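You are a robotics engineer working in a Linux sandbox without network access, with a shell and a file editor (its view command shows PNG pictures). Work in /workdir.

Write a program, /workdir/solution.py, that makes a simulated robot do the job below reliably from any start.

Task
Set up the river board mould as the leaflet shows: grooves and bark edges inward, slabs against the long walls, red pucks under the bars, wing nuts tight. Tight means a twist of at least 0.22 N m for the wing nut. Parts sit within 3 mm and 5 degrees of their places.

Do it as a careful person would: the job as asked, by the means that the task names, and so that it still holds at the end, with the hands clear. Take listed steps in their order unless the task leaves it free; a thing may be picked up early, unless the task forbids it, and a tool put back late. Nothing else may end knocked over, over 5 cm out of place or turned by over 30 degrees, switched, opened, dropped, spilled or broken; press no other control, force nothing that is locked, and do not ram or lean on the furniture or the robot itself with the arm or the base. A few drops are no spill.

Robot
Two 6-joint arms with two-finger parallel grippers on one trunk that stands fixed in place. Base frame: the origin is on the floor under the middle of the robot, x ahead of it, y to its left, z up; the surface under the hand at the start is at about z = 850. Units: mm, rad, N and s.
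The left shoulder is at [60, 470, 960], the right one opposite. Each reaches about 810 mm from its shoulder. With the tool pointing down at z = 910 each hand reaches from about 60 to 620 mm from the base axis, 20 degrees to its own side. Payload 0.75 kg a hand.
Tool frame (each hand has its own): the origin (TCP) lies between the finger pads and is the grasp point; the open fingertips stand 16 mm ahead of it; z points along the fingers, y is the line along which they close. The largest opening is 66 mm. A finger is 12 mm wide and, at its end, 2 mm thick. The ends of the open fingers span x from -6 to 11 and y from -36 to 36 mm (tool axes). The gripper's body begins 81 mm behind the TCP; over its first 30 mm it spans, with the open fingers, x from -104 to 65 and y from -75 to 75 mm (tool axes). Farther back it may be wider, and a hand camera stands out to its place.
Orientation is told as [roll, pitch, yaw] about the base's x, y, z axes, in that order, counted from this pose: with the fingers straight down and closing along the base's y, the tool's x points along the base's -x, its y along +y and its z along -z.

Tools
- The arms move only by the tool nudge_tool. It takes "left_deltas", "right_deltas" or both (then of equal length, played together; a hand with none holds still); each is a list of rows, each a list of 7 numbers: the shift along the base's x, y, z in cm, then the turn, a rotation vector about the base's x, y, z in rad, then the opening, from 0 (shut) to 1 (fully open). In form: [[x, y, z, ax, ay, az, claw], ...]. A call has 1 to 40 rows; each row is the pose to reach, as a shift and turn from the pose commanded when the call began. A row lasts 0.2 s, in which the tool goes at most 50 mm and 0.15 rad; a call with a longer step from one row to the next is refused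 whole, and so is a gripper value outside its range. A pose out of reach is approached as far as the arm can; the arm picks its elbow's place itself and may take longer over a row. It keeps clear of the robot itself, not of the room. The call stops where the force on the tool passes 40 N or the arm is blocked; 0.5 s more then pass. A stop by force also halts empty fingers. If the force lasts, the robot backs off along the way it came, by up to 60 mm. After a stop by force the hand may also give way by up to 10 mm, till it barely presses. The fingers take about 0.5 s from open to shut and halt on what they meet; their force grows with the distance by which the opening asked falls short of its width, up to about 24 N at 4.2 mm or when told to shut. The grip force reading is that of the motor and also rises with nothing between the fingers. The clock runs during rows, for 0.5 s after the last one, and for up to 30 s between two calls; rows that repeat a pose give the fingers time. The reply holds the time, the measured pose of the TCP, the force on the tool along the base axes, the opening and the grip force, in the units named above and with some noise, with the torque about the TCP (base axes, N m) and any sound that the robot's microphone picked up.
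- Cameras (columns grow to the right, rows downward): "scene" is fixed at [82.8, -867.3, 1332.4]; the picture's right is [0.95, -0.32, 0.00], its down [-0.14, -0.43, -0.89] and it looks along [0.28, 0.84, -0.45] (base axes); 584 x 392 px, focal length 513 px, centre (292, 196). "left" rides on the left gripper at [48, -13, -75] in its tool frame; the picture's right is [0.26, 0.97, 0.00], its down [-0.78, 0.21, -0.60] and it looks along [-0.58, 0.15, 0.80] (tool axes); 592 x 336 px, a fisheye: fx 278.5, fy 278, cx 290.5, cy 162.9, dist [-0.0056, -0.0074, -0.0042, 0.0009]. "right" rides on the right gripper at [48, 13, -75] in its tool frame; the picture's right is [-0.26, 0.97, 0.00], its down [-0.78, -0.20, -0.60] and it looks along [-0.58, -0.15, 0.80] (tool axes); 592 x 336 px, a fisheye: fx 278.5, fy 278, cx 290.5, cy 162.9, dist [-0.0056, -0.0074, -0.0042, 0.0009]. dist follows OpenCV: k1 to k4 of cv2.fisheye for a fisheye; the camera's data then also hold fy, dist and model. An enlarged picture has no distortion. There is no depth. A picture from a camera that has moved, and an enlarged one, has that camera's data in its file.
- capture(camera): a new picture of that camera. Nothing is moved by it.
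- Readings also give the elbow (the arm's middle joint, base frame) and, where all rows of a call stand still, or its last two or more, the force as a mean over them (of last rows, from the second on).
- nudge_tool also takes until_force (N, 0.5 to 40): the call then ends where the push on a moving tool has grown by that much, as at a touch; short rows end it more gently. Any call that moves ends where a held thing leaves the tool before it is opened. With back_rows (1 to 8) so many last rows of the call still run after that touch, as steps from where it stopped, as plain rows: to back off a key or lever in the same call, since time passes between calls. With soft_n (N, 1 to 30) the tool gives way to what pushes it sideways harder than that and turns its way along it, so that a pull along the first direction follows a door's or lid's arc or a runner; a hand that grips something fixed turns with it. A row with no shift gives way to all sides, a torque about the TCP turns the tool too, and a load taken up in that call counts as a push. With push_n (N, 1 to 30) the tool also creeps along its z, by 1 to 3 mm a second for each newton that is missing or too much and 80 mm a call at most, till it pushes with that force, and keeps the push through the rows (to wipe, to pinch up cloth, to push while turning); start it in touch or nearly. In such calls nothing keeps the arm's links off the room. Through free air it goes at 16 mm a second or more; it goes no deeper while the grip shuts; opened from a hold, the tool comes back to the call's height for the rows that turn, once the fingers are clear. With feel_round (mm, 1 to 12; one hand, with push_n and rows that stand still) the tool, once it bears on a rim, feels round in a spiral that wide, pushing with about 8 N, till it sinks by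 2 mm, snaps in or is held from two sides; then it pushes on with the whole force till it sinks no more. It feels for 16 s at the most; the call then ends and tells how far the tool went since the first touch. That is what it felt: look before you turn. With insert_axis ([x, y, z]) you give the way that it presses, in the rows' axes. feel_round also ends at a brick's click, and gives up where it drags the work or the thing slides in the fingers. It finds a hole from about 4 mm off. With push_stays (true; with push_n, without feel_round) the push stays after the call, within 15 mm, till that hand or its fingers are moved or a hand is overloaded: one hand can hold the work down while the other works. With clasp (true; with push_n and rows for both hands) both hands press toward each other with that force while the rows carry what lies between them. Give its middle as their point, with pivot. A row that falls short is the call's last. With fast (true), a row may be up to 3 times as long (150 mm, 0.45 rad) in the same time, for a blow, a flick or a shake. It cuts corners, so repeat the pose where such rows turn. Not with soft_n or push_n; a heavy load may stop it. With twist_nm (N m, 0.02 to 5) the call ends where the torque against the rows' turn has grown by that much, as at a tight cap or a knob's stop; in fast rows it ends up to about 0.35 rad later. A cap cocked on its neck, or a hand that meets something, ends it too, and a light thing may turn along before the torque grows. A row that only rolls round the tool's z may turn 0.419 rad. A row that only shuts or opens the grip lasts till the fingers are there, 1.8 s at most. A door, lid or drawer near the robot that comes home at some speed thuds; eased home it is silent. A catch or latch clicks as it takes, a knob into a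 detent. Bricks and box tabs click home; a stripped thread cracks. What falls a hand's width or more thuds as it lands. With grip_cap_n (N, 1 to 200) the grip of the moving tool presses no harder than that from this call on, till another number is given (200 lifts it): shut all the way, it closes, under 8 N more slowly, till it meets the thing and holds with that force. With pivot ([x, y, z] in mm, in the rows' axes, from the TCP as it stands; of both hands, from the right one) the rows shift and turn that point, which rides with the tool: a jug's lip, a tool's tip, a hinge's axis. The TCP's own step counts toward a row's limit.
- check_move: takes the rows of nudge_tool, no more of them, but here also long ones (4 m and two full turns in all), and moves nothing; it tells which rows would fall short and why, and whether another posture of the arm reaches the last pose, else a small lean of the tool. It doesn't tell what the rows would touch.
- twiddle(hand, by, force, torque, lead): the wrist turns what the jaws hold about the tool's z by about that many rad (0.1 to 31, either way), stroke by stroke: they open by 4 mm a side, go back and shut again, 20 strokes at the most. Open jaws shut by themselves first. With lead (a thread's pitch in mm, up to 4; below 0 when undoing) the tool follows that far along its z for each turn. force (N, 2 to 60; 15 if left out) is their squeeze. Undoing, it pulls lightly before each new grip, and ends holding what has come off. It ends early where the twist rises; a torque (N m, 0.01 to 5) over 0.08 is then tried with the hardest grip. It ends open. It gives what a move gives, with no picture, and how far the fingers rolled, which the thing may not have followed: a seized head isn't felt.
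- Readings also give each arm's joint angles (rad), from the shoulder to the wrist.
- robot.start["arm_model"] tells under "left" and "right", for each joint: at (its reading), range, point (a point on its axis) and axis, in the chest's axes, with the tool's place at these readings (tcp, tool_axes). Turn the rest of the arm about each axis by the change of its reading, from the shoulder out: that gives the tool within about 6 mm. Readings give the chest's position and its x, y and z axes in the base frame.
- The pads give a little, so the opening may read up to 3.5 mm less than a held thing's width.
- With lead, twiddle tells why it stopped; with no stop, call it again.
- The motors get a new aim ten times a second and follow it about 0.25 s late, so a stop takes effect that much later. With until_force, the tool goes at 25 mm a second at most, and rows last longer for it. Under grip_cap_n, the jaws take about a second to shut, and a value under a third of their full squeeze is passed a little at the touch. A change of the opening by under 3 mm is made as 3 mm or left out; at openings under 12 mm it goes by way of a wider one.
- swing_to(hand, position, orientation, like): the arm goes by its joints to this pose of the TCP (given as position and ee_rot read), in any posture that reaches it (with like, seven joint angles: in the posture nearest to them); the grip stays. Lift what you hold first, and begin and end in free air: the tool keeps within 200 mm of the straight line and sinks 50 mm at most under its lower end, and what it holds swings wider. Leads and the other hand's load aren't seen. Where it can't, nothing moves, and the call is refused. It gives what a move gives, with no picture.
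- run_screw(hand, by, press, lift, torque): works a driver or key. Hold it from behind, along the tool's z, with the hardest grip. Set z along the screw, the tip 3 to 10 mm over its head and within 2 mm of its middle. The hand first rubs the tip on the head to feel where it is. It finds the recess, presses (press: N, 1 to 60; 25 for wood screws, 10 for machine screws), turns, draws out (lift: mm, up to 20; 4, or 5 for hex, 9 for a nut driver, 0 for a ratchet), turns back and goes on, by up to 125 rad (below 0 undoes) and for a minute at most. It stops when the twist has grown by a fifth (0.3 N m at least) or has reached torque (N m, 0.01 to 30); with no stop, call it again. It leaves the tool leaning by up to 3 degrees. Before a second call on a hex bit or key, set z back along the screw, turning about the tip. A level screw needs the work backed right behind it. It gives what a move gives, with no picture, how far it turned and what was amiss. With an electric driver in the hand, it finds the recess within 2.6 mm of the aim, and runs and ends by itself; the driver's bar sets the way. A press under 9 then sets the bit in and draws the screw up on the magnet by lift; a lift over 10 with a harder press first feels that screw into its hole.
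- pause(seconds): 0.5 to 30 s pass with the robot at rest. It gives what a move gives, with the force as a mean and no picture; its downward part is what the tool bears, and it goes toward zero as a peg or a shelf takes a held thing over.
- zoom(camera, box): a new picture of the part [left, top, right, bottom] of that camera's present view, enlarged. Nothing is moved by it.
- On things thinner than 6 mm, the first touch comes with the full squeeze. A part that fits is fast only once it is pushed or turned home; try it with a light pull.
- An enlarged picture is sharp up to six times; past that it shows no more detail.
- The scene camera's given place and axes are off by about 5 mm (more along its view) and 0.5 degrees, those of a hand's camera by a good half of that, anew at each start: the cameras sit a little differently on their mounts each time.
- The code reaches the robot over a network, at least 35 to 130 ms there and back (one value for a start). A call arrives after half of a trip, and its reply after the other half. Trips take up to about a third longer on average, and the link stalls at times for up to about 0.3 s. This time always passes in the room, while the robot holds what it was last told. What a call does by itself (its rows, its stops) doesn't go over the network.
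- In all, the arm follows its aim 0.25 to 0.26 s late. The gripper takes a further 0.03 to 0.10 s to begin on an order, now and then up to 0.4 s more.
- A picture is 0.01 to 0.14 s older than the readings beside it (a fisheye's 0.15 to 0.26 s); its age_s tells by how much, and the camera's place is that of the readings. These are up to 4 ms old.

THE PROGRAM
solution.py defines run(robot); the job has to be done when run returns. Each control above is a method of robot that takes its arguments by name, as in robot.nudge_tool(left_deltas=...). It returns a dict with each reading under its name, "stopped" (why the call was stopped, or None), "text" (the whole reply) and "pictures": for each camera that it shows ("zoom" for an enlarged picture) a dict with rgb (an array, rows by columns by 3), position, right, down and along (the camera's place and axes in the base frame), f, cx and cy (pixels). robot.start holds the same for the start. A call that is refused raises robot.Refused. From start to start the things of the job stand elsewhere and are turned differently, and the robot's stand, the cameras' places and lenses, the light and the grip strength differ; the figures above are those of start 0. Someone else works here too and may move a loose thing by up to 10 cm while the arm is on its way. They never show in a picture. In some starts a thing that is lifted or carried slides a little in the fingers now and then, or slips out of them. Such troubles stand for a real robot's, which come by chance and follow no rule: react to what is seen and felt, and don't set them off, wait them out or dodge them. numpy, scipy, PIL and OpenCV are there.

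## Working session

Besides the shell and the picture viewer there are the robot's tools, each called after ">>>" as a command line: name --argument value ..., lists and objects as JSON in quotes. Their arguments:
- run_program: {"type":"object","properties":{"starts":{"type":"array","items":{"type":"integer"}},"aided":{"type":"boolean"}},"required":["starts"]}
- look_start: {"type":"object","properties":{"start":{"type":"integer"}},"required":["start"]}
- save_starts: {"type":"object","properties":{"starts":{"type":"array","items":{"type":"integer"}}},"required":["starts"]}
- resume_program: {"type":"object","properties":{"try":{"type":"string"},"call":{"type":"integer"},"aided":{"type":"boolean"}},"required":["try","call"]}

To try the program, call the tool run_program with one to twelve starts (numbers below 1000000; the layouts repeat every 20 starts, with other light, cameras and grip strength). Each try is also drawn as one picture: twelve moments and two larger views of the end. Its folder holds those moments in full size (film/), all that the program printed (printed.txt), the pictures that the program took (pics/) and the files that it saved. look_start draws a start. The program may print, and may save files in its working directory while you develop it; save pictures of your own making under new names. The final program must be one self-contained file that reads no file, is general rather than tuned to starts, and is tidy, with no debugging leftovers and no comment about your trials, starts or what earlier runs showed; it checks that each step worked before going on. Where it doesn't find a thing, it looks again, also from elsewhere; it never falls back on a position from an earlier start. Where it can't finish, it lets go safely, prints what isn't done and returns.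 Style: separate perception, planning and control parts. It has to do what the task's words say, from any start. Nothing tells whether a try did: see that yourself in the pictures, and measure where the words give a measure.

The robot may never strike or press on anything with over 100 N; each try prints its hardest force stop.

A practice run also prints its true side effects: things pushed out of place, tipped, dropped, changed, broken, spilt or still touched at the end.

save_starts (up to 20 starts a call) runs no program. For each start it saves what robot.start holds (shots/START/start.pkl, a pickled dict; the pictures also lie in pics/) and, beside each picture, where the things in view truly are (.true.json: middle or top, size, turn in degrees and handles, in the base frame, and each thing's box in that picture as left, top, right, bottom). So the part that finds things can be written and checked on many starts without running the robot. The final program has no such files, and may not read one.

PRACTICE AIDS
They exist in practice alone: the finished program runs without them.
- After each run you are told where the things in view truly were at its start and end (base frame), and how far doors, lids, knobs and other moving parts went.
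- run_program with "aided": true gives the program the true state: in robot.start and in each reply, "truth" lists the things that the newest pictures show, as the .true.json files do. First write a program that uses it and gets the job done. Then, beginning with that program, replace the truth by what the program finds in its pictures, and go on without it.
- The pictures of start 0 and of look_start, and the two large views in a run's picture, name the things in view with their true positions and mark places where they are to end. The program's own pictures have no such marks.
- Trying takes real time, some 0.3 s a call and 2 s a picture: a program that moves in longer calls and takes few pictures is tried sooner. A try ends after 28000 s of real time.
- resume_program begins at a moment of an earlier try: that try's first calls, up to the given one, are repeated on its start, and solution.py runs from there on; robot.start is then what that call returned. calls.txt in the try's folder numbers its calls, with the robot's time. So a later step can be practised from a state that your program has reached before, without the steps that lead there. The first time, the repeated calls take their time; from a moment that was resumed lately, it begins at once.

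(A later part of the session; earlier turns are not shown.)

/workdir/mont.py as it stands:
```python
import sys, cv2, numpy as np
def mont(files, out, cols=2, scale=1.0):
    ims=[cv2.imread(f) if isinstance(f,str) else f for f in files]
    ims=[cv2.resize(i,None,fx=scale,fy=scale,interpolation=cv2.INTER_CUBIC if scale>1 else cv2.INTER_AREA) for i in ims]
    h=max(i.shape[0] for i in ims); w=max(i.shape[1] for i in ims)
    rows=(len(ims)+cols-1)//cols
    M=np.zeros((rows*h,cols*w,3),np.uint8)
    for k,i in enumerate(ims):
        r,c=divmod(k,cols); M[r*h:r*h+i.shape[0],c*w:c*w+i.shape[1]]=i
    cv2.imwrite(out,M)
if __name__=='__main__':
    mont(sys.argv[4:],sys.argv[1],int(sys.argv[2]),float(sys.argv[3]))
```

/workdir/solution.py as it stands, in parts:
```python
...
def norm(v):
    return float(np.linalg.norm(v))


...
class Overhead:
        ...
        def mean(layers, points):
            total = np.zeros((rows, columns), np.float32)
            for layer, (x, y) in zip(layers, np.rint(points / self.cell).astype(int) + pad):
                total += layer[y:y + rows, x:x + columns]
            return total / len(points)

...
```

>>> run_program --starts '[156,157,158,159,160,161,162,163,164,165,166,167]'

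```text
start 156: the program ran to its end; ended at 1747 s after 888 calls; force stops 0; side effects: none; picture: runs/067_start156/film.png
truly, at the start (base frame, mm): long mould wall middle [527.0, 10.0, 882.0], turned -96.0 degrees; end wall middle [370.0, 510.0, 882.0], turned -133.0 degrees; clamp bar middle [390.0, -199.0, 870.0], turned -96.0 degrees; long mould wall middle [586.0, 4.0, 882.0], turned 84.0 degrees; end wall middle [549.0, 539.0, 877.0], turned -49.0 degrees; clamp bar middle [384.0, -259.0, 870.0], turned -96.0 degrees; walnut slab middle [455.0, 250.0, 874.0], turned 174.0 degrees; ash slab middle [465.0, 341.0, 874.0], turned 174.0 degrees; pressure puck middle [283.0, -309.0, 869.0], turned -96.0 degrees; wide washer middle [278.0, -361.0, 871.0], turned -96.0 degrees; pressure puck middle [353.0, -316.0, 869.0], turned -96.0 degrees; wide washer middle [347.0, -368.0, 871.0], turned -96.0 degrees; pressure puck middle [422.0, -323.0, 869.0], turned -96.0 degrees; wide washer middle [417.0, -375.0, 871.0], turned -96.0 degrees; pressure puck middle [514.0, -351.0, 869.0], turned -120.0 degrees; wide washer middle [487.0, -383.0, 871.0], turned -96.0 degrees
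truly, at the end (base frame, mm): long mould wall middle [289.0, 35.0, 899.0], turned -96.0 degrees; end wall middle [392.0, 176.0, 899.0], turned -96.0 degrees; clamp bar middle [370.0, -53.0, 927.0], turned -96.0 degrees; long mould wall middle [465.0, 17.0, 899.0], turned 84.0 degrees; end wall middle [361.0, -124.0, 899.0], turned 84.0 degrees; clamp bar middle [385.0, 106.0, 927.0], turned 84.0 degrees; walnut slab middle [329.0, 32.0, 891.0], turned -96.0 degrees; ash slab middle [424.0, 20.0, 891.0], turned 84.0 degrees; pressure puck middle [316.0, -48.0, 911.0], turned 109.0 degrees; wide washer middle [456.0, -62.0, 936.0], turned 129.0 degrees; pressure puck middle [422.0, -59.0, 911.0], turned 30.0 degrees; wide washer middle [282.0, -44.0, 936.0], turned -110.0 degrees; pressure puck middle [437.0, 100.0, 911.0], turned -135.0 degrees; wide washer middle [472.0, 97.0, 936.0], turned 63.0 degrees; pressure puck middle [331.0, 111.0, 911.0], turned -95.0 degrees; wide washer middle [298.0, 115.0, 936.0], turned 55.0 degrees
Setback in step 7: lost sight of the washer
Setback in step 8: lost sight of the wing nut
The mould is set up.

start 157: the program ran to its end; ended at 1633 s after 836 calls; force stops 0; side effects: none; picture: runs/067_start157/film.png
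truly, at the start (base frame, mm): long mould wall middle [527.0, -40.0, 882.0], turned -96.0 degrees; end wall middle [388.0, 368.0, 882.0], turned -96.0 degrees; clamp bar middle [390.0, -249.0, 870.0], turned -96.0 degrees; long mould wall middle [586.0, -46.0, 882.0], turned 84.0 degrees; end wall middle [499.0, 502.0, 877.0], turned -153.0 degrees; clamp bar middle [384.0, -309.0, 870.0], turned -96.0 degrees; walnut slab middle [455.0, 200.0, 874.0], turned 174.0 degrees; ash slab middle [465.0, 291.0, 874.0], turned 174.0 degrees; pressure puck middle [283.0, -359.0, 869.0], turned -96.0 degrees; wide washer middle [278.0, -411.0, 871.0], turned -96.0 degrees; pressure puck middle [353.0, -366.0, 869.0], turned -96.0 degrees; wide washer middle [347.0, -418.0, 871.0], turned -96.0 degrees; pressure puck middle [385.0, -368.0, 869.0], turned 147.0 degrees; wide washer middle [417.0, -426.0, 871.0], turned -96.0 degrees; pressure puck middle [542.0, -385.0, 869.0], turned -2.0 degrees; wing nut middle [271.0, -474.0, 872.0], turned -96.0 degrees
truly, at the end (base frame, mm): long mould wall middle [290.0, -14.0, 899.0], turned -96.0 degrees; end wall middle [393.0, 127.0, 899.0], turned 84.0 degrees; clamp bar middle [370.0, -103.0, 927.0], turned -96.0 degrees; long mould wall middle [465.0, -32.0, 899.0], turned 84.0 degrees; end wall middle [361.0, -173.0, 899.0], turned -96.0 degrees; clamp bar middle [386.0, 56.0, 927.0], turned 84.0 degrees; walnut slab middle [330.0, -20.0, 891.0], turned -96.0 degrees; ash slab middle [425.0, -27.0, 891.0], turned 84.0 degrees; pressure puck middle [440.0, 51.0, 911.0], turned 138.0 degrees; wide washer middle [282.0, -94.0, 936.0], turned 16.0 degrees; pressure puck middle [421.0, -110.0, 911.0], turned 48.0 degrees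; wide washer middle [456.0, -112.0, 936.0], turned 72.0 degrees; pressure puck middle [315.0, -98.0, 911.0], turned -88.0 degrees; wide washer middle [298.0, 65.0, 936.0], turned 110.0 degrees; pressure puck middle [332.0, 61.0, 911.0], turned -23.0 degrees; wide washer middle [473.0, 46.0, 936.0], turned 0.0 degrees
The mould is set up.

start 158: the program ran to its end; ended at 1734 s after 903 calls; force stops 0; side effects: none; picture: runs/067_start158/film.png
truly, at the start (base frame, mm): long mould wall middle [527.0, 10.0, 882.0], turned -96.0 degrees; end wall middle [433.0, 427.0, 882.0], turned -96.0 degrees; clamp bar middle [390.0, -199.0, 870.0], turned -96.0 degrees; long mould wall middle [586.0, 4.0, 882.0], turned 84.0 degrees; end wall middle [510.0, 565.0, 877.0], turned 153.0 degrees; clamp bar middle [384.0, -259.0, 870.0], turned -96.0 degrees; walnut slab middle [455.0, 250.0, 874.0], turned 174.0 degrees; ash slab middle [465.0, 341.0, 874.0], turned 174.0 degrees; pressure puck middle [283.0, -309.0, 869.0], turned -96.0 degrees; wide washer middle [278.0, -361.0, 871.0], turned -96.0 degrees; pressure puck middle [353.0, -316.0, 869.0], turned -96.0 degrees; wide washer middle [347.0, -368.0, 871.0], turned -96.0 degrees; pressure puck middle [422.0, -323.0, 869.0], turned -96.0 degrees; wide washer middle [417.0, -375.0, 871.0], turned -96.0 degrees; pressure puck middle [494.0, -334.0, 869.0], turned 62.0 degrees; wide washer middle [487.0, -383.0, 871.0], turned -96.0 degrees
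truly, at the end (base frame, mm): long mould wall middle [290.0, 36.0, 899.0], turned -96.0 degrees; end wall middle [391.0, 177.0, 899.0], turned -96.0 degrees; clamp bar middle [370.0, -52.0, 927.0], turned -96.0 degrees; long mould wall middle [465.0, 18.0, 899.0], turned 84.0 degrees; end wall middle [364.0, -123.0, 899.0], turned 84.0 degrees; clamp bar middle [386.0, 107.0, 927.0], turned -96.0 degrees; walnut slab middle [330.0, 34.0, 891.0], turned -96.0 degrees; ash slab middle [425.0, 21.0, 891.0], turned 84.0 degrees; pressure puck middle [423.0, -58.0, 911.0], turned -42.0 degrees; wide washer middle [457.0, -62.0, 936.0], turned 95.0 degrees; pressure puck middle [316.0, -48.0, 911.0], turned -132.0 degrees; wide washer middle [282.0, -45.0, 936.0], turned -167.0 degrees; pressure puck middle [440.0, 102.0, 911.0], turned 108.0 degrees; wide washer middle [298.0, 115.0, 936.0], turned -17.0 degrees; pressure puck middle [332.0, 110.0, 911.0], turned -169.0 degrees; wing nut middle [456.0, -62.0, 947.0], turned -14.0 degrees
Setback in step 2: lost sight of the long wall
Setback in step 4: lost sight of the walnut slab
The mould is set up.

start 159: the program ran to its end; ended at 1737 s after 927 calls; force stops 0; side effects: none; picture: runs/067_start159/film.png
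truly, at the start (base frame, mm): long mould wall middle [577.0, -40.0, 882.0], turned -96.0 degrees; end wall middle [483.0, 377.0, 882.0], turned -96.0 degrees; clamp bar middle [440.0, -249.0, 870.0], turned -96.0 degrees; long mould wall middle [636.0, -46.0, 882.0], turned 84.0 degrees; end wall middle [561.0, 485.0, 870.0], turned 83.0 degrees; clamp bar middle [434.0, -309.0, 870.0], turned -96.0 degrees; walnut slab middle [505.0, 200.0, 874.0], turned 174.0 degrees; ash slab middle [515.0, 291.0, 874.0], turned 174.0 degrees; pressure puck middle [333.0, -359.0, 869.0], turned -96.0 degrees; wide washer middle [328.0, -411.0, 871.0], turned -96.0 degrees; pressure puck middle [403.0, -366.0, 869.0], turned -96.0 degrees; wide washer middle [397.0, -418.0, 871.0], turned -96.0 degrees; pressure puck middle [472.0, -373.0, 869.0], turned -96.0 degrees; wide washer middle [467.0, -425.0, 871.0], turned -96.0 degrees; pressure puck middle [582.0, -447.0, 869.0], turned 29.0 degrees; wide washer middle [537.0, -433.0, 871.0], turned -96.0 degrees
truly, at the end (base frame, mm): long mould wall middle [340.0, -14.0, 899.0], turned -96.0 degrees; end wall middle [442.0, 126.0, 899.0], turned 84.0 degrees; clamp bar middle [420.0, -103.0, 927.0], turned -96.0 degrees; long mould wall middle [515.0, -33.0, 899.0], turned 84.0 degrees; end wall middle [413.0, -173.0, 899.0], turned -96.0 degrees; clamp bar middle [436.0, 55.0, 927.0], turned 84.0 degrees; walnut slab middle [379.0, -20.0, 891.0], turned -96.0 degrees; ash slab middle [475.0, -27.0, 891.0], turned 84.0 degrees; pressure puck middle [471.0, -110.0, 911.0], turned 18.0 degrees; wide washer middle [506.0, -113.0, 936.0], turned 125.0 degrees; pressure puck middle [365.0, -98.0, 911.0], turned -152.0 degrees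; wide washer middle [332.0, -95.0, 936.0], turned -140.0 degrees; pressure puck middle [489.0, 49.0, 911.0], turned 142.0 degrees; wide washer middle [349.0, 64.0, 936.0], turned 179.0 degrees; pressure puck middle [382.0, 60.0, 911.0], turned 175.0 degrees; wide washer middle [523.0, 46.0, 936.0], turned -30.0 degrees
The mould is set up.

start 160: the program ran to its end; ended at 1948 s after 983 calls; force stops 0; side effects: none; picture: runs/067_start160/film.png
truly, at the start (base frame, mm): long mould wall middle [527.0, 10.0, 882.0], turned -96.0 degrees; end wall middle [379.0, 487.0, 882.0], turned -62.0 degrees; clamp bar middle [390.0, -199.0, 870.0], turned -96.0 degrees; long mould wall middle [586.0, 4.0, 882.0], turned 84.0 degrees; end wall middle [566.0, 546.0, 876.0], turned -59.0 degrees; clamp bar middle [384.0, -259.0, 870.0], turned -96.0 degrees; walnut slab middle [455.0, 250.0, 874.0], turned 174.0 degrees; ash slab middle [465.0, 341.0, 874.0], turned 174.0 degrees; pressure puck middle [283.0, -309.0, 869.0], turned -96.0 degrees; wide washer middle [278.0, -361.0, 871.0], turned -96.0 degrees; pressure puck middle [353.0, -316.0, 869.0], turned -96.0 degrees; wide washer middle [347.0, -368.0, 871.0], turned -96.0 degrees; pressure puck middle [433.0, -328.0, 869.0], turned 84.0 degrees; wide washer middle [417.0, -375.0, 871.0], turned -96.0 degrees; pressure puck middle [546.0, -366.0, 869.0], turned -24.0 degrees; wide washer middle [487.0, -383.0, 871.0], turned -96.0 degrees
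truly, at the end (base frame, mm): long mould wall middle [290.0, 36.0, 899.0], turned -96.0 degrees; end wall middle [391.0, 177.0, 899.0], turned -96.0 degrees; clamp bar middle [370.0, -53.0, 927.0], turned -96.0 degrees; long mould wall middle [465.0, 18.0, 899.0], turned 84.0 degrees; end wall middle [364.0, -123.0, 899.0], turned -96.0 degrees; clamp bar middle [385.0, 106.0, 927.0], turned 84.0 degrees; walnut slab middle [330.0, 33.0, 891.0], turned -96.0 degrees; ash slab middle [425.0, 21.0, 891.0], turned 84.0 degrees; pressure puck middle [423.0, -59.0, 911.0], turned 4.0 degrees; wide washer middle [457.0, -63.0, 936.0], turned 142.0 degrees; pressure puck middle [316.0, -49.0, 911.0], turned -176.0 degrees; wide washer middle [282.0, -44.0, 936.0], turned 176.0 degrees; pressure puck middle [439.0, 101.0, 911.0], turned 150.0 degrees; wide washer middle [299.0, 115.0, 936.0], turned -22.0 degrees; pressure puck middle [332.0, 112.0, 911.0], turned 164.0 degrees; wide washer middle [472.0, 97.0, 936.0], turned 33.0 degrees
Setback in step 2: lost sight of the long wall
Setback in step 2: lost sight of the long wall
Setback in step 3: lost sight of the end wall
Setback in step 3: lost sight of the end wall
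Setback in step 3: lost sight of the end wall
The mould is set up.

start 161: the program ran to its end; ended at 1997 s after 1003 calls; force stops 0; side effects: none; picture: runs/067_start161/film.png
truly, at the start (base frame, mm): long mould wall middle [577.0, 110.0, 882.0], turned -96.0 degrees; end wall middle [483.0, 527.0, 882.0], turned -96.0 degrees; clamp bar middle [440.0, -99.0, 870.0], turned -96.0 degrees; long mould wall middle [636.0, 104.0, 882.0], turned 84.0 degrees; end wall middle [568.0, 571.0, 882.0], turned -96.0 degrees; clamp bar middle [434.0, -159.0, 870.0], turned -96.0 degrees; walnut slab middle [506.0, 350.0, 874.0], turned 174.0 degrees; ash slab middle [515.0, 441.0, 874.0], turned 174.0 degrees; pressure puck middle [333.0, -209.0, 869.0], turned -96.0 degrees; wide washer middle [328.0, -261.0, 871.0], turned -96.0 degrees; pressure puck middle [403.0, -216.0, 869.0], turned -96.0 degrees; wide washer middle [397.0, -269.0, 871.0], turned -96.0 degrees; pressure puck middle [472.0, -223.0, 869.0], turned -96.0 degrees; wide washer middle [467.0, -276.0, 871.0], turned -96.0 degrees; pressure puck middle [577.0, -223.0, 869.0], turned -26.0 degrees; wide washer middle [537.0, -283.0, 871.0], turned -96.0 degrees
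truly, at the end (base frame, mm): long mould wall middle [340.0, 136.0, 899.0], turned -96.0 degrees; end wall middle [444.0, 276.0, 899.0], turned 84.0 degrees; clamp bar middle [435.0, 205.0, 927.0], turned -96.0 degrees; long mould wall middle [515.0, 118.0, 899.0], turned 84.0 degrees; end wall middle [411.0, -23.0, 899.0], turned -96.0 degrees; clamp bar middle [420.0, 47.0, 927.0], turned -96.0 degrees; walnut slab middle [379.0, 132.0, 891.0], turned -96.0 degrees; ash slab middle [475.0, 120.0, 891.0], turned 84.0 degrees; pressure puck middle [366.0, 54.0, 911.0], turned -56.0 degrees; wide washer middle [506.0, 37.0, 936.0], turned 94.0 degrees; pressure puck middle [380.0, 212.0, 911.0], turned -73.0 degrees; wide washer middle [332.0, 56.0, 936.0], turned -167.0 degrees; pressure puck middle [472.0, 40.0, 911.0], turned -147.0 degrees; wide washer middle [523.0, 196.0, 936.0], turned 45.0 degrees; pressure puck middle [488.0, 201.0, 911.0], turned -91.0 degrees; wide washer middle [348.0, 215.0, 936.0], turned 129.0 degrees
The mould is set up.

start 162: the program ran to its end; ended at 1979 s after 982 calls; force stops 0; side effects: none; picture: runs/067_start162/film.png
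truly, at the start (base frame, mm): long mould wall middle [577.0, -40.0, 882.0], turned -96.0 degrees; end wall middle [483.0, 377.0, 882.0], turned -96.0 degrees; clamp bar middle [440.0, -249.0, 870.0], turned -96.0 degrees; long mould wall middle [636.0, -46.0, 882.0], turned 84.0 degrees; end wall middle [568.0, 421.0, 882.0], turned -96.0 degrees; clamp bar middle [434.0, -309.0, 870.0], turned -96.0 degrees; walnut slab middle [505.0, 200.0, 874.0], turned 174.0 degrees; ash slab middle [515.0, 291.0, 874.0], turned 174.0 degrees; pressure puck middle [333.0, -359.0, 869.0], turned -96.0 degrees; wide washer middle [328.0, -411.0, 871.0], turned -96.0 degrees; pressure puck middle [403.0, -366.0, 869.0], turned -96.0 degrees; wide washer middle [397.0, -418.0, 871.0], turned -96.0 degrees; pressure puck middle [507.0, -366.0, 869.0], turned -17.0 degrees; wide washer middle [467.0, -425.0, 871.0], turned -96.0 degrees; pressure puck middle [573.0, -386.0, 869.0], turned -176.0 degrees; wide washer middle [537.0, -433.0, 871.0], turned -96.0 degrees
truly, at the end (base frame, mm): long mould wall middle [340.0, -14.0, 899.0], turned -96.0 degrees; end wall middle [443.0, 127.0, 899.0], turned 84.0 degrees; clamp bar middle [421.0, -102.0, 927.0], turned -96.0 degrees; long mould wall middle [516.0, -32.0, 899.0], turned 84.0 degrees; end wall middle [411.0, -172.0, 899.0], turned -96.0 degrees; clamp bar middle [436.0, 55.0, 927.0], turned -96.0 degrees; walnut slab middle [380.0, -19.0, 891.0], turned -96.0 degrees; ash slab middle [475.0, -26.0, 891.0], turned 84.0 degrees; pressure puck middle [366.0, -98.0, 911.0], turned 23.0 degrees; wide washer middle [507.0, -112.0, 936.0], turned 92.0 degrees; pressure puck middle [472.0, -108.0, 911.0], turned 49.0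 degrees; wide washer middle [333.0, -94.0, 936.0], turned 93.0 degrees; pressure puck middle [383.0, 63.0, 911.0], turned -20.0 degrees; wide washer middle [348.0, 65.0, 936.0], turned -47.0 degrees; pressure puck middle [489.0, 51.0, 911.0], turned 103.0 degrees; wide washer middle [522.0, 47.0, 936.0], turned 8.0 degrees
Setback in step 5: lost sight of the bar
The mould is set up.

start 163: the program ran to its end; ended at 1787 s after 922 calls; force stops 0; side effects: none; picture: runs/067_start163/film.png
truly, at the start (base frame, mm): long mould wall middle [527.0, 10.0, 882.0], turned -96.0 degrees; end wall middle [433.0, 427.0, 882.0], turned -96.0 degrees; clamp bar middle [390.0, -199.0, 870.0], turned -96.0 degrees; long mould wall middle [586.0, 4.0, 882.0], turned 84.0 degrees; end wall middle [553.0, 543.0, 877.0], turned 45.0 degrees; clamp bar middle [384.0, -259.0, 870.0], turned -96.0 degrees; walnut slab middle [455.0, 250.0, 874.0], turned 174.0 degrees; ash slab middle [465.0, 341.0, 874.0], turned 174.0 degrees; pressure puck middle [283.0, -309.0, 869.0], turned -96.0 degrees; wide washer middle [278.0, -361.0, 871.0], turned -96.0 degrees; pressure puck middle [353.0, -316.0, 869.0], turned -96.0 degrees; wide washer middle [347.0, -368.0, 871.0], turned -96.0 degrees; pressure puck middle [436.0, -331.0, 869.0], turned 6.0 degrees; wide washer middle [417.0, -375.0, 871.0], turned -96.0 degrees; pressure puck middle [518.0, -349.0, 869.0], turned 44.0 degrees; wide washer middle [487.0, -383.0, 871.0], turned -96.0 degrees
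truly, at the end (base frame, mm): long mould wall middle [290.0, 36.0, 899.0], turned -96.0 degrees; end wall middle [391.0, 176.0, 899.0], turned -96.0 degrees; clamp bar middle [370.0, -53.0, 927.0], turned -96.0 degrees; long mould wall middle [465.0, 17.0, 899.0], turned 84.0 degrees; end wall middle [362.0, -123.0, 899.0], turned -96.0 degrees; clamp bar middle [386.0, 105.0, 927.0], turned 84.0 degrees; walnut slab middle [330.0, 32.0, 891.0], turned -96.0 degrees; ash slab middle [425.0, 20.0, 891.0], turned 84.0 degrees; pressure puck middle [422.0, -59.0, 911.0], turned -117.0 degrees; wide washer middle [456.0, -63.0, 936.0], turned 79.0 degrees; pressure puck middle [317.0, -49.0, 911.0], turned -159.0 degrees; wide washer middle [282.0, -45.0, 936.0], turned -65.0 degrees; pressure puck middle [439.0, 100.0, 911.0], turned -120.0 degrees; wide washer middle [299.0, 114.0, 936.0], turned -9.0 degrees; pressure puck middle [332.0, 112.0, 911.0], turned -127.0 degrees; wide washer middle [473.0, 96.0, 936.0], turned -148.0 degrees
Setback in step 8: stopped in row 1 (right hand): the held thing left the tool; the commanded pose is now the measured one
The mould is set up.

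start 164: the program ran to its end; ended at 1941 s after 1038 calls; force stops 0; side effects: none; picture: runs/067_start164/film.png
truly, at the start (base frame, mm): long mould wall middle [527.0, 10.0, 882.0], turned -96.0 degrees; end wall middle [429.0, 420.0, 882.0], turned 97.0 degrees; clamp bar middle [390.0, -199.0, 870.0], turned -96.0 degrees; long mould wall middle [586.0, 4.0, 882.0], turned 84.0 degrees; end wall middle [578.0, 549.0, 860.0], turned 111.0 degrees; clamp bar middle [384.0, -259.0, 870.0], turned -96.0 degrees; walnut slab middle [455.0, 250.0, 874.0], turned 174.0 degrees; ash slab middle [465.0, 341.0, 874.0], turned 174.0 degrees; pressure puck middle [283.0, -309.0, 869.0], turned -96.0 degrees; wide washer middle [278.0, -361.0, 871.0], turned -96.0 degrees; pressure puck middle [353.0, -316.0, 869.0], turned -96.0 degrees; wide washer middle [347.0, -368.0, 871.0], turned -96.0 degrees; pressure puck middle [432.0, -326.0, 869.0], turned 169.0 degrees; wide washer middle [417.0, -375.0, 871.0], turned -96.0 degrees; pressure puck middle [529.0, -353.0, 869.0], turned 47.0 degrees; wide washer middle [487.0, -383.0, 871.0], turned -96.0 degrees
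truly, at the end (base frame, mm): long mould wall middle [290.0, 36.0, 899.0], turned -96.0 degrees; end wall middle [391.0, 176.0, 899.0], turned -96.0 degrees; clamp bar middle [369.0, -53.0, 927.0], turned -96.0 degrees; long mould wall middle [465.0, 17.0, 899.0], turned 84.0 degrees; end wall middle [364.0, -123.0, 899.0], turned 84.0 degrees; clamp bar middle [386.0, 105.0, 927.0], turned 84.0 degrees; walnut slab middle [330.0, 33.0, 891.0], turned -96.0 degrees; ash slab middle [425.0, 20.0, 891.0], turned 84.0 degrees; pressure puck middle [316.0, -50.0, 911.0], turned 94.0 degrees; wide washer middle [456.0, -62.0, 936.0], turned 154.0 degrees; pressure puck middle [423.0, -58.0, 911.0], turned 48.0 degrees; wide washer middle [282.0, -45.0, 936.0], turned 47.0 degrees; pressure puck middle [439.0, 100.0, 911.0], turned -8.0 degrees; wide washer middle [299.0, 114.0, 936.0], turned 45.0 degrees; pressure puck middle [332.0, 112.0, 911.0], turned 69.0 degrees; wing nut middle [456.0, -63.0, 947.0], turned -12.0 degrees
Setback in step 3: lost sight of the end wall
Setback in step 3: the part does not go down
Setback in step 3: lost sight of the end wall
The mould is set up.

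start 165: the program ran to its end; ended at 2070 s after 1057 calls; force stops 0; side effects: none; picture: runs/067_start165/film.png
truly, at the start (base frame, mm): long mould wall middle [577.0, 60.0, 882.0], turned -96.0 degrees; end wall middle [483.0, 477.0, 882.0], turned -96.0 degrees; clamp bar middle [440.0, -149.0, 870.0], turned -96.0 degrees; long mould wall middle [636.0, 54.0, 882.0], turned 84.0 degrees; end wall middle [583.0, 543.0, 882.0], turned -73.0 degrees; clamp bar middle [434.0, -209.0, 870.0], turned -96.0 degrees; walnut slab middle [505.0, 300.0, 874.0], turned 174.0 degrees; ash slab middle [515.0, 391.0, 874.0], turned 174.0 degrees; pressure puck middle [333.0, -259.0, 869.0], turned -96.0 degrees; wide washer middle [328.0, -311.0, 871.0], turned -96.0 degrees; pressure puck middle [403.0, -266.0, 869.0], turned -96.0 degrees; wide washer middle [397.0, -319.0, 871.0], turned -96.0 degrees; pressure puck middle [472.0, -273.0, 869.0], turned -96.0 degrees; pressure puck middle [568.0, -359.0, 869.0], turned 144.0 degrees; wide washer middle [537.0, -333.0, 871.0], turned -96.0 degrees; wing nut middle [321.0, -374.0, 872.0], turned -96.0 degrees
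truly, at the end (base frame, mm): long mould wall middle [337.0, 86.0, 899.0], turned -97.0 degrees; end wall middle [441.0, 225.0, 899.0], turned 83.0 degrees; clamp bar middle [416.0, -4.0, 927.0], turned -97.0 degrees; long mould wall middle [513.0, 65.0, 899.0], turned 83.0 degrees; end wall middle [408.0, -74.0, 899.0], turned -97.0 degrees; clamp bar middle [435.0, 155.0, 927.0], turned -97.0 degrees; walnut slab middle [377.0, 83.0, 891.0], turned -97.0 degrees; ash slab middle [472.0, 69.0, 891.0], turned 83.0 degrees; pressure puck middle [467.0, -12.0, 911.0], turned 139.0 degrees; wide washer middle [502.0, -15.0, 936.0], turned 26.0 degrees; pressure puck middle [360.0, 1.0, 911.0], turned 64.0 degrees; wide washer middle [328.0, 6.0, 936.0], turned 142.0 degrees; pressure puck middle [486.0, 147.0, 911.0], turned -162.0 degrees; pressure puck middle [380.0, 161.0, 911.0], turned -87.0 degrees; wide washer middle [347.0, 164.0, 936.0], turned 38.0 degrees; wing nut middle [502.0, -15.0, 947.0], turned 6.0 degrees
Setback in step 2: stopped in row 8 (left hand): the arm was blocked; the commanded pose is now the measured one
The mould is set up.

start 166: the program ran to its end; ended at 2018 s after 1009 calls; force stops 1, the hardest at 40 N; side effects: none; picture: runs/067_start166/film.png
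truly, at the start (base frame, mm): long mould wall middle [527.0, 60.0, 882.0], turned -96.0 degrees; end wall middle [433.0, 477.0, 882.0], turned -96.0 degrees; clamp bar middle [390.0, -149.0, 870.0], turned -96.0 degrees; long mould wall middle [586.0, 54.0, 882.0], turned 84.0 degrees; end wall middle [479.0, 610.0, 860.0], turned -94.0 degrees; clamp bar middle [384.0, -209.0, 870.0], turned -96.0 degrees; walnut slab middle [455.0, 300.0, 874.0], turned 174.0 degrees; ash slab middle [465.0, 391.0, 874.0], turned 174.0 degrees; pressure puck middle [283.0, -259.0, 869.0], turned -96.0 degrees; wide washer middle [278.0, -311.0, 871.0], turned -96.0 degrees; pressure puck middle [353.0, -266.0, 869.0], turned -96.0 degrees; wide washer middle [347.0, -318.0, 871.0], turned -96.0 degrees; pressure puck middle [422.0, -273.0, 869.0], turned -96.0 degrees; wide washer middle [417.0, -325.0, 871.0], turned -96.0 degrees; pressure puck middle [534.0, -277.0, 869.0], turned -113.0 degrees; wide washer middle [487.0, -333.0, 871.0], turned -96.0 degrees
truly, at the end (base frame, mm): long mould wall middle [290.0, 86.0, 899.0], turned -96.0 degrees; end wall middle [394.0, 226.0, 899.0], turned 84.0 degrees; clamp bar middle [370.0, -3.0, 927.0], turned -96.0 degrees; long mould wall middle [465.0, 68.0, 899.0], turned 84.0 degrees; end wall middle [364.0, -73.0, 899.0], turned -96.0 degrees; clamp bar middle [386.0, 155.0, 927.0], turned 84.0 degrees; walnut slab middle [330.0, 83.0, 891.0], turned -96.0 degrees; ash slab middle [425.0, 71.0, 891.0], turned 84.0 degrees; pressure puck middle [422.0, -8.0, 911.0], turned 93.0 degrees; wide washer middle [456.0, -12.0, 936.0], turned 39.0 degrees; pressure puck middle [316.0, 3.0, 911.0], turned 77.0 degrees; wide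 washer middle [282.0, 5.0, 936.0], turned -98.0 degrees; pressure puck middle [330.0, 163.0, 911.0], turned -104.0 degrees; wide washer middle [473.0, 147.0, 936.0], turned 31.0 degrees; pressure puck middle [438.0, 152.0, 911.0], turned -74.0 degrees; wide washer middle [299.0, 165.0, 936.0], turned 2.0 degrees
Setback in step 2: stopped in row 10 (left hand): the force on the tool passed its limit at 40 N (the readings are from after the stop); the commanded pose is now the measured one
The mould is set up.

start 167: the program ran to its end; ended at 1950 s after 1010 calls; force stops 0; side effects: none; picture: runs/067_start167/film.png
truly, at the start (base frame, mm): long mould wall middle [577.0, -40.0, 882.0], turned -96.0 degrees; end wall middle [483.0, 377.0, 882.0], turned -96.0 degrees; clamp bar middle [440.0, -249.0, 870.0], turned -96.0 degrees; long mould wall middle [622.0, -30.0, 882.0], turned 89.0 degrees; end wall middle [591.0, 509.0, 870.0], turned -115.0 degrees; clamp bar middle [434.0, -309.0, 870.0], turned -96.0 degrees; walnut slab middle [505.0, 200.0, 874.0], turned 174.0 degrees; ash slab middle [515.0, 291.0, 874.0], turned 174.0 degrees; pressure puck middle [333.0, -359.0, 869.0], turned -96.0 degrees; wide washer middle [328.0, -411.0, 871.0], turned -96.0 degrees; pressure puck middle [403.0, -366.0, 869.0], turned -96.0 degrees; wide washer middle [397.0, -418.0, 871.0], turned -96.0 degrees; pressure puck middle [489.0, -386.0, 869.0], turned 83.0 degrees; wide washer middle [467.0, -425.0, 871.0], turned -96.0 degrees; pressure puck middle [565.0, -385.0, 869.0], turned 56.0 degrees; wide washer middle [537.0, -433.0, 871.0], turned -96.0 degrees
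truly, at the end (base frame, mm): long mould wall middle [340.0, -15.0, 899.0], turned -96.0 degrees; end wall middle [442.0, 126.0, 899.0], turned 84.0 degrees; clamp bar middle [421.0, -104.0, 927.0], turned -96.0 degrees; long mould wall middle [516.0, -32.0, 899.0], turned 84.0 degrees; end wall middle [414.0, -173.0, 899.0], turned 84.0 degrees; clamp bar middle [435.0, 55.0, 927.0], turned -96.0 degrees; walnut slab middle [380.0, -20.0, 891.0], turned -96.0 degrees; ash slab middle [475.0, -27.0, 891.0], turned 84.0 degrees; pressure puck middle [366.0, -99.0, 911.0], turned -86.0 degrees; wide washer middle [507.0, -113.0, 936.0], turned 78.0 degrees; pressure puck middle [473.0, -109.0, 911.0], turned 1.0 degrees; wide washer middle [333.0, -95.0, 936.0], turned -33.0 degrees; pressure puck middle [383.0, 62.0, 911.0], turned -123.0 degrees; wide washer middle [349.0, 64.0, 936.0], turned -89.0 degrees; pressure puck middle [490.0, 50.0, 911.0], turned 111.0 degrees; wide washer middle [523.0, 46.0, 936.0], turned -33.0 degrees
Setback in step 4: lost sight of the ash slab
Setback in step 8: the part lies otherwise than planned for
The mould is set up.
```

```bash
cd /workdir && cat > tmp/v067.py <<'E'
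import numpy as np
# per start: long walls, end walls, bars, walnut, ash (x, y, turn); pucks; washers; nuts (x, y)
D={
156:([(289,35,-96),(465,17,84)],[(392,176,-96),(361,-124,84)],[(370,-53,-96),(385,106,84)],(329,32,-96),(424,20,84),[(316,-48),(422,-59),(437,100),(331,111)],[(456,-62),(282,-44),(472,97),(298,115)]),
157:([(290,-14,-96),(465,-32,84)],[(393,127,84),(361,-173,-96)],[(370,-103,-96),(386,56,84)],(330,-20,-96),(425,-27,84),[(440,51),(421,-110),(315,-98),(332,61)],[(282,-94),(456,-112),(298,65),(473,46)]),
158:([(290,36,-96),(465,18,84)],[(391,177,-96),(364,-123,84)],[(370,-52,-96),(386,107,-96)],(330,34,-96),(425,21,84),[(423,-58),(316,-48),(440,102),(332,110)],[(457,-62),(282,-45),(298,115),(456,-62)]),
159:([(340,-14,-96),(515,-33,84)],[(442,126,84),(413,-173,-96)],[(420,-103,-96),(436,55,84)],(379,-20,-96),(475,-27,84),[(471,-110),(365,-98),(489,49),(382,60)],[(506,-113),(332,-95),(349,64),(523,46)]),
160:([(290,36,-96),(465,18,84)],[(391,177,-96),(364,-123,-96)],[(370,-53,-96),(385,106,84)],(330,33,-96),(425,21,84),[(423,-59),(316,-49),(439,101),(332,112)],[(457,-63),(282,-44),(299,115),(472,97)]),
161:([(340,136,-96),(515,118,84)],[(444,276,84),(411,-23,-96)],[(435,205,-96),(420,47,-96)],(379,132,-96),(475,120,84),[(366,54),(380,212),(472,40),(488,201)],[(506,37),(332,56),(523,196),(348,215)]),
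162:([(340,-14,-96),(516,-32,84)],[(443,127,84),(411,-172,-96)],[(421,-102,-96),(436,55,-96)],(380,-19,-96),(475,-26,84),[(366,-98),(472,-108),(383,63),(489,51)],[(507,-112),(333,-94),(348,65),(522,47)]),
163:([(290,36,-96),(465,17,84)],[(391,176,-96),(362,-123,-96)],[(370,-53,-96),(386,105,84)],(330,32,-96),(425,20,84),[(422,-59),(317,-49),(439,100),(332,112)],[(456,-63),(282,-45),(299,114),(473,96)]),
164:([(290,36,-96),(465,17,84)],[(391,176,-96),(364,-123,84)],[(369,-53,-96),(386,105,84)],(330,33,-96),(425,20,84),[(316,-50),(423,-58),(439,100),(332,112)],[(456,-62),(282,-45),(299,114),(456,-63)]),
165:([(337,86,-97),(513,65,83)],[(441,225,83),(408,-74,-97)],[(416,-4,-97),(435,155,-97)],(377,83,-97),(472,69,83),[(467,-12),(360,1),(486,147),(380,161)],[(502,-15),(328,6),(347,164),(502,-15)]),
166:([(290,86,-96),(465,68,84)],[(394,226,84),(364,-73,-96)],[(370,-3,-96),(386,155,84)],(330,83,-96),(425,71,84),[(422,-8),(316,3),(330,163),(438,152)],[(456,-12),(282,5),(473,147),(299,165)]),
167:([(340,-15,-96),(516,-32,84)],[(442,126,84),(414,-173,84)],[(421,-104,-96),(435,55,-96)],(380,-20,-96),(475,-27,84),[(366,-99),(473,-109),(383,62),(490,50)],[(507,-113),(333,-95),(349,64),(523,46)])}
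for s,(W,E,B,wal,ash,P,S) in D.items():
    W=np.array(W,float); c=W[:,:2].mean(0); y=W[1,:2]-W[0,:2]; y/=np.linalg.norm(y); x=np.array([y[1],-y[0]])
    err=lambda ps,w: max(np.linalg.norm(np.abs([(np.array(p[:2])-c)@x,(np.array(p[:2])-c)@y])-w) for p in ps)
    yaw=np.degrees(np.arctan2(x[1],x[0])); turn=max(abs((p[2]-yaw+90)%180-90) for p in [*W,*E,*B,wal,ash])
    print(s,'long %.1f end %.1f bar %.1f walnut %.1f ash %.1f puck %.1f washer/nut %.1f turn %.1f'%(err(W,(0,87.5)),err(E,(150,0)),err(B,(80,0)),err([wal],(0,47.7)),err([ash],(0,47.3)),err(P,(80,53.5)),err(S,(80,87.5)),turn))
E
python3 tmp/v067.py; cmp solution.py tmp/built_067.py && cmp solution.py runs/067_start167/solution.py && echo same; for s in $(seq 156 167); do ls runs/067_start$s/pics/*zoom.png | sort -t/ -k4 -n | tail -1; done > tmp/last.txt; python3 mont.py tmp/a.png 4 0.62 $(cat tmp/last.txt); for s in $(seq 156 167); do ls runs/067_start$s/pics/*zoom.png | sort -t/ -k4 -n | tail -2 | head -1; done > tmp/last.txt; python3 mont.py tmp/b.png 4 0.62 $(cat tmp/last.txt)
```

```text
156 long 1.0 end 1.1 bar 1.3 walnut 1.3 ash 1.2 puck 1.4 washer/nut 0.7 turn 0.2
157 long 0.5 end 1.4 bar 0.8 walnut 1.9 ash 1.0 puck 2.5 washer/nut 1.7 turn 0.1
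158 long 0.5 end 2.0 bar 0.9 walnut 2.1 ash 1.2 puck 2.1 washer/nut 1.4 turn 0.1
159 long 0.5 end 1.7 bar 1.1 walnut 2.0 ash 1.7 puck 2.0 washer/nut 1.5 turn 0.2
160 long 0.5 end 2.0 bar 0.9 walnut 1.1 ash 1.2 puck 1.9 washer/nut 1.6 turn 0.1
161 long 0.5 end 1.4 bar 1.7 walnut 1.1 ash 2.2 puck 2.5 washer/nut 1.7 turn 0.1
162 long 1.0 end 1.8 bar 1.6 walnut 1.0 ash 1.8 puck 1.1 washer/nut 1.4 turn 0.2
163 long 0.5 end 2.7 bar 1.1 walnut 0.4 ash 1.5 puck 2.2 washer/nut 1.5 turn 0.2
164 long 0.5 end 2.7 bar 1.0 walnut 1.4 ash 1.5 puck 2.8 washer/nut 1.5 turn 0.2
165 long 1.1 end 1.9 bar 0.5 walnut 2.0 ash 0.9 puck 2.8 washer/nut 1.4 turn 0.2
166 long 0.5 end 2.0 bar 1.6 walnut 1.1 ash 1.2 puck 2.6 washer/nut 1.4 turn 0.1
167 long 0.9 end 0.5 bar 1.3 walnut 1.2 ash 1.1 puck 1.5 washer/nut 1.7 turn 0.5
same
```

View /workdir/tmp/a.png

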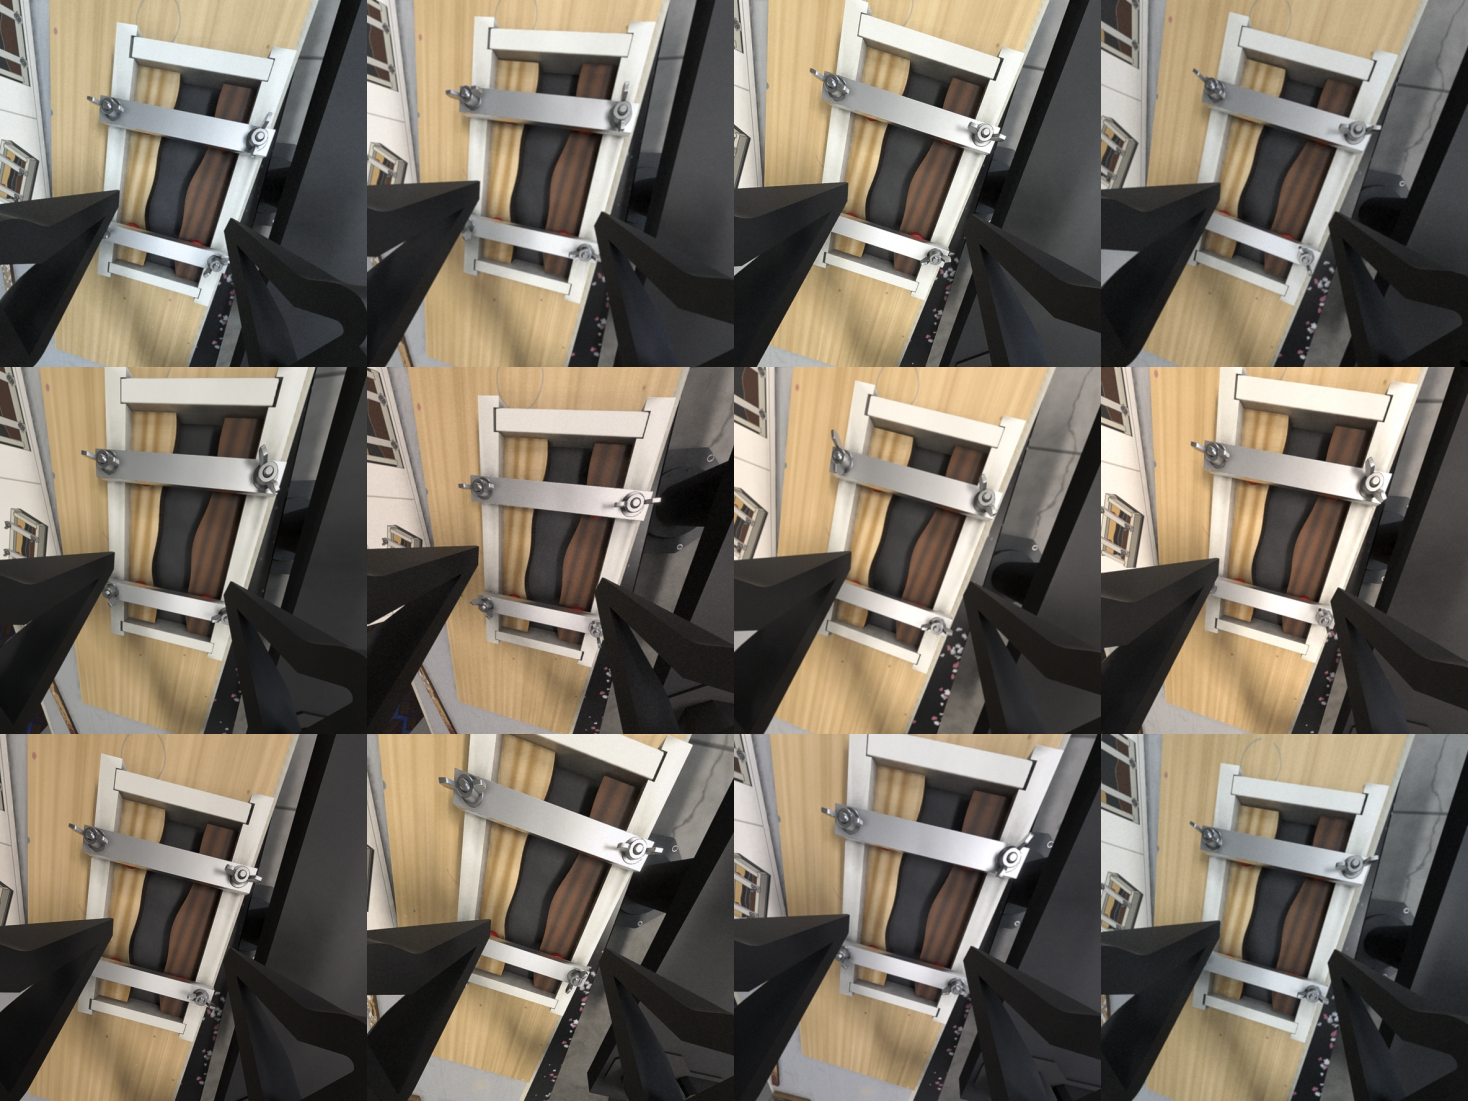

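View /workdir/tmp/b.png

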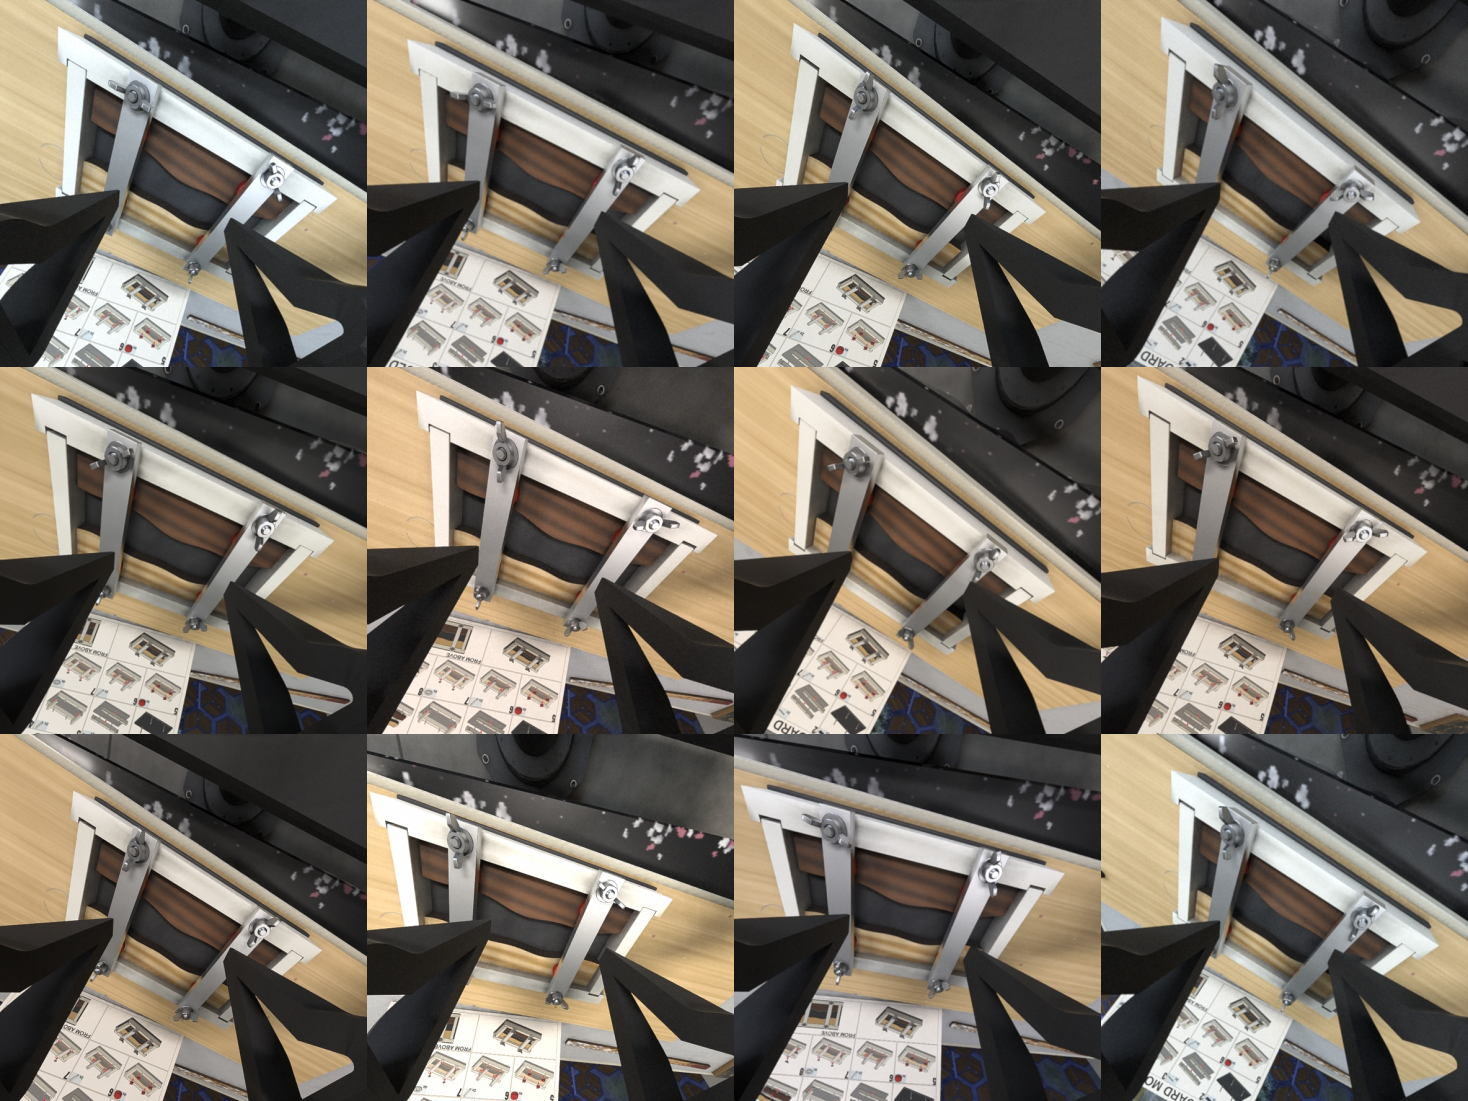

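```bash
cd /workdir && grep -n -i "trace(\|snapshot\|checkpoint\|record(\|open(\|pickle\|truth\|# dev\|imwrite\|/workdir\|trial\|debug\|TODO" solution.py; sed -n 1,32p solution.py; grep -n "print(" solution.py; cmp solution.py runs/067_start156/solution.py && echo "identical to the tested file"
```

```text
"""Sets up the river board mould as its leaflet shows.

Perception fits the edges of known shapes to the hand cameras' pictures, and keeps the poses of all
parts and the errors of both arms in one Kalman filter. Planning picks hands, grasps, stopovers and
routes over a height map. Control leads the soft arms there, and checks each step by sight and feel.
"""
import contextlib
import functools
import itertools

import cv2
import numpy as np
from scipy.linalg import block_diag
from scipy.spatial import ConvexHull
from scipy.spatial.transform import Rotation

# ======================================================================================
# Geometry: poses are 4 x 4 matrices, lengths are mm, angles are rad
# ======================================================================================

EX, EY, EZ = np.eye(3)
TOOL_DOWN = np.diag([-1.0, 1.0, -1.0])
DEG = np.pi / 180


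def norm(v):
    return float(np.linalg.norm(v))


def unit(v):
    v = np.asarray(v, float)
    return v / np.maximum(np.linalg.norm(v, axis=-1, keepdims=True), 1e-12)
3217:                print(f'Setback in step {self.steps.index(places) + 2}: {setback}')
3250:            print('Stopped:', reason)
3257:                print('While clearing up:', reason)
3259:        print(f'Not done: {"; ".join(faults)}.' if faults else 'The mould is set up.')
identical to the tested file
```

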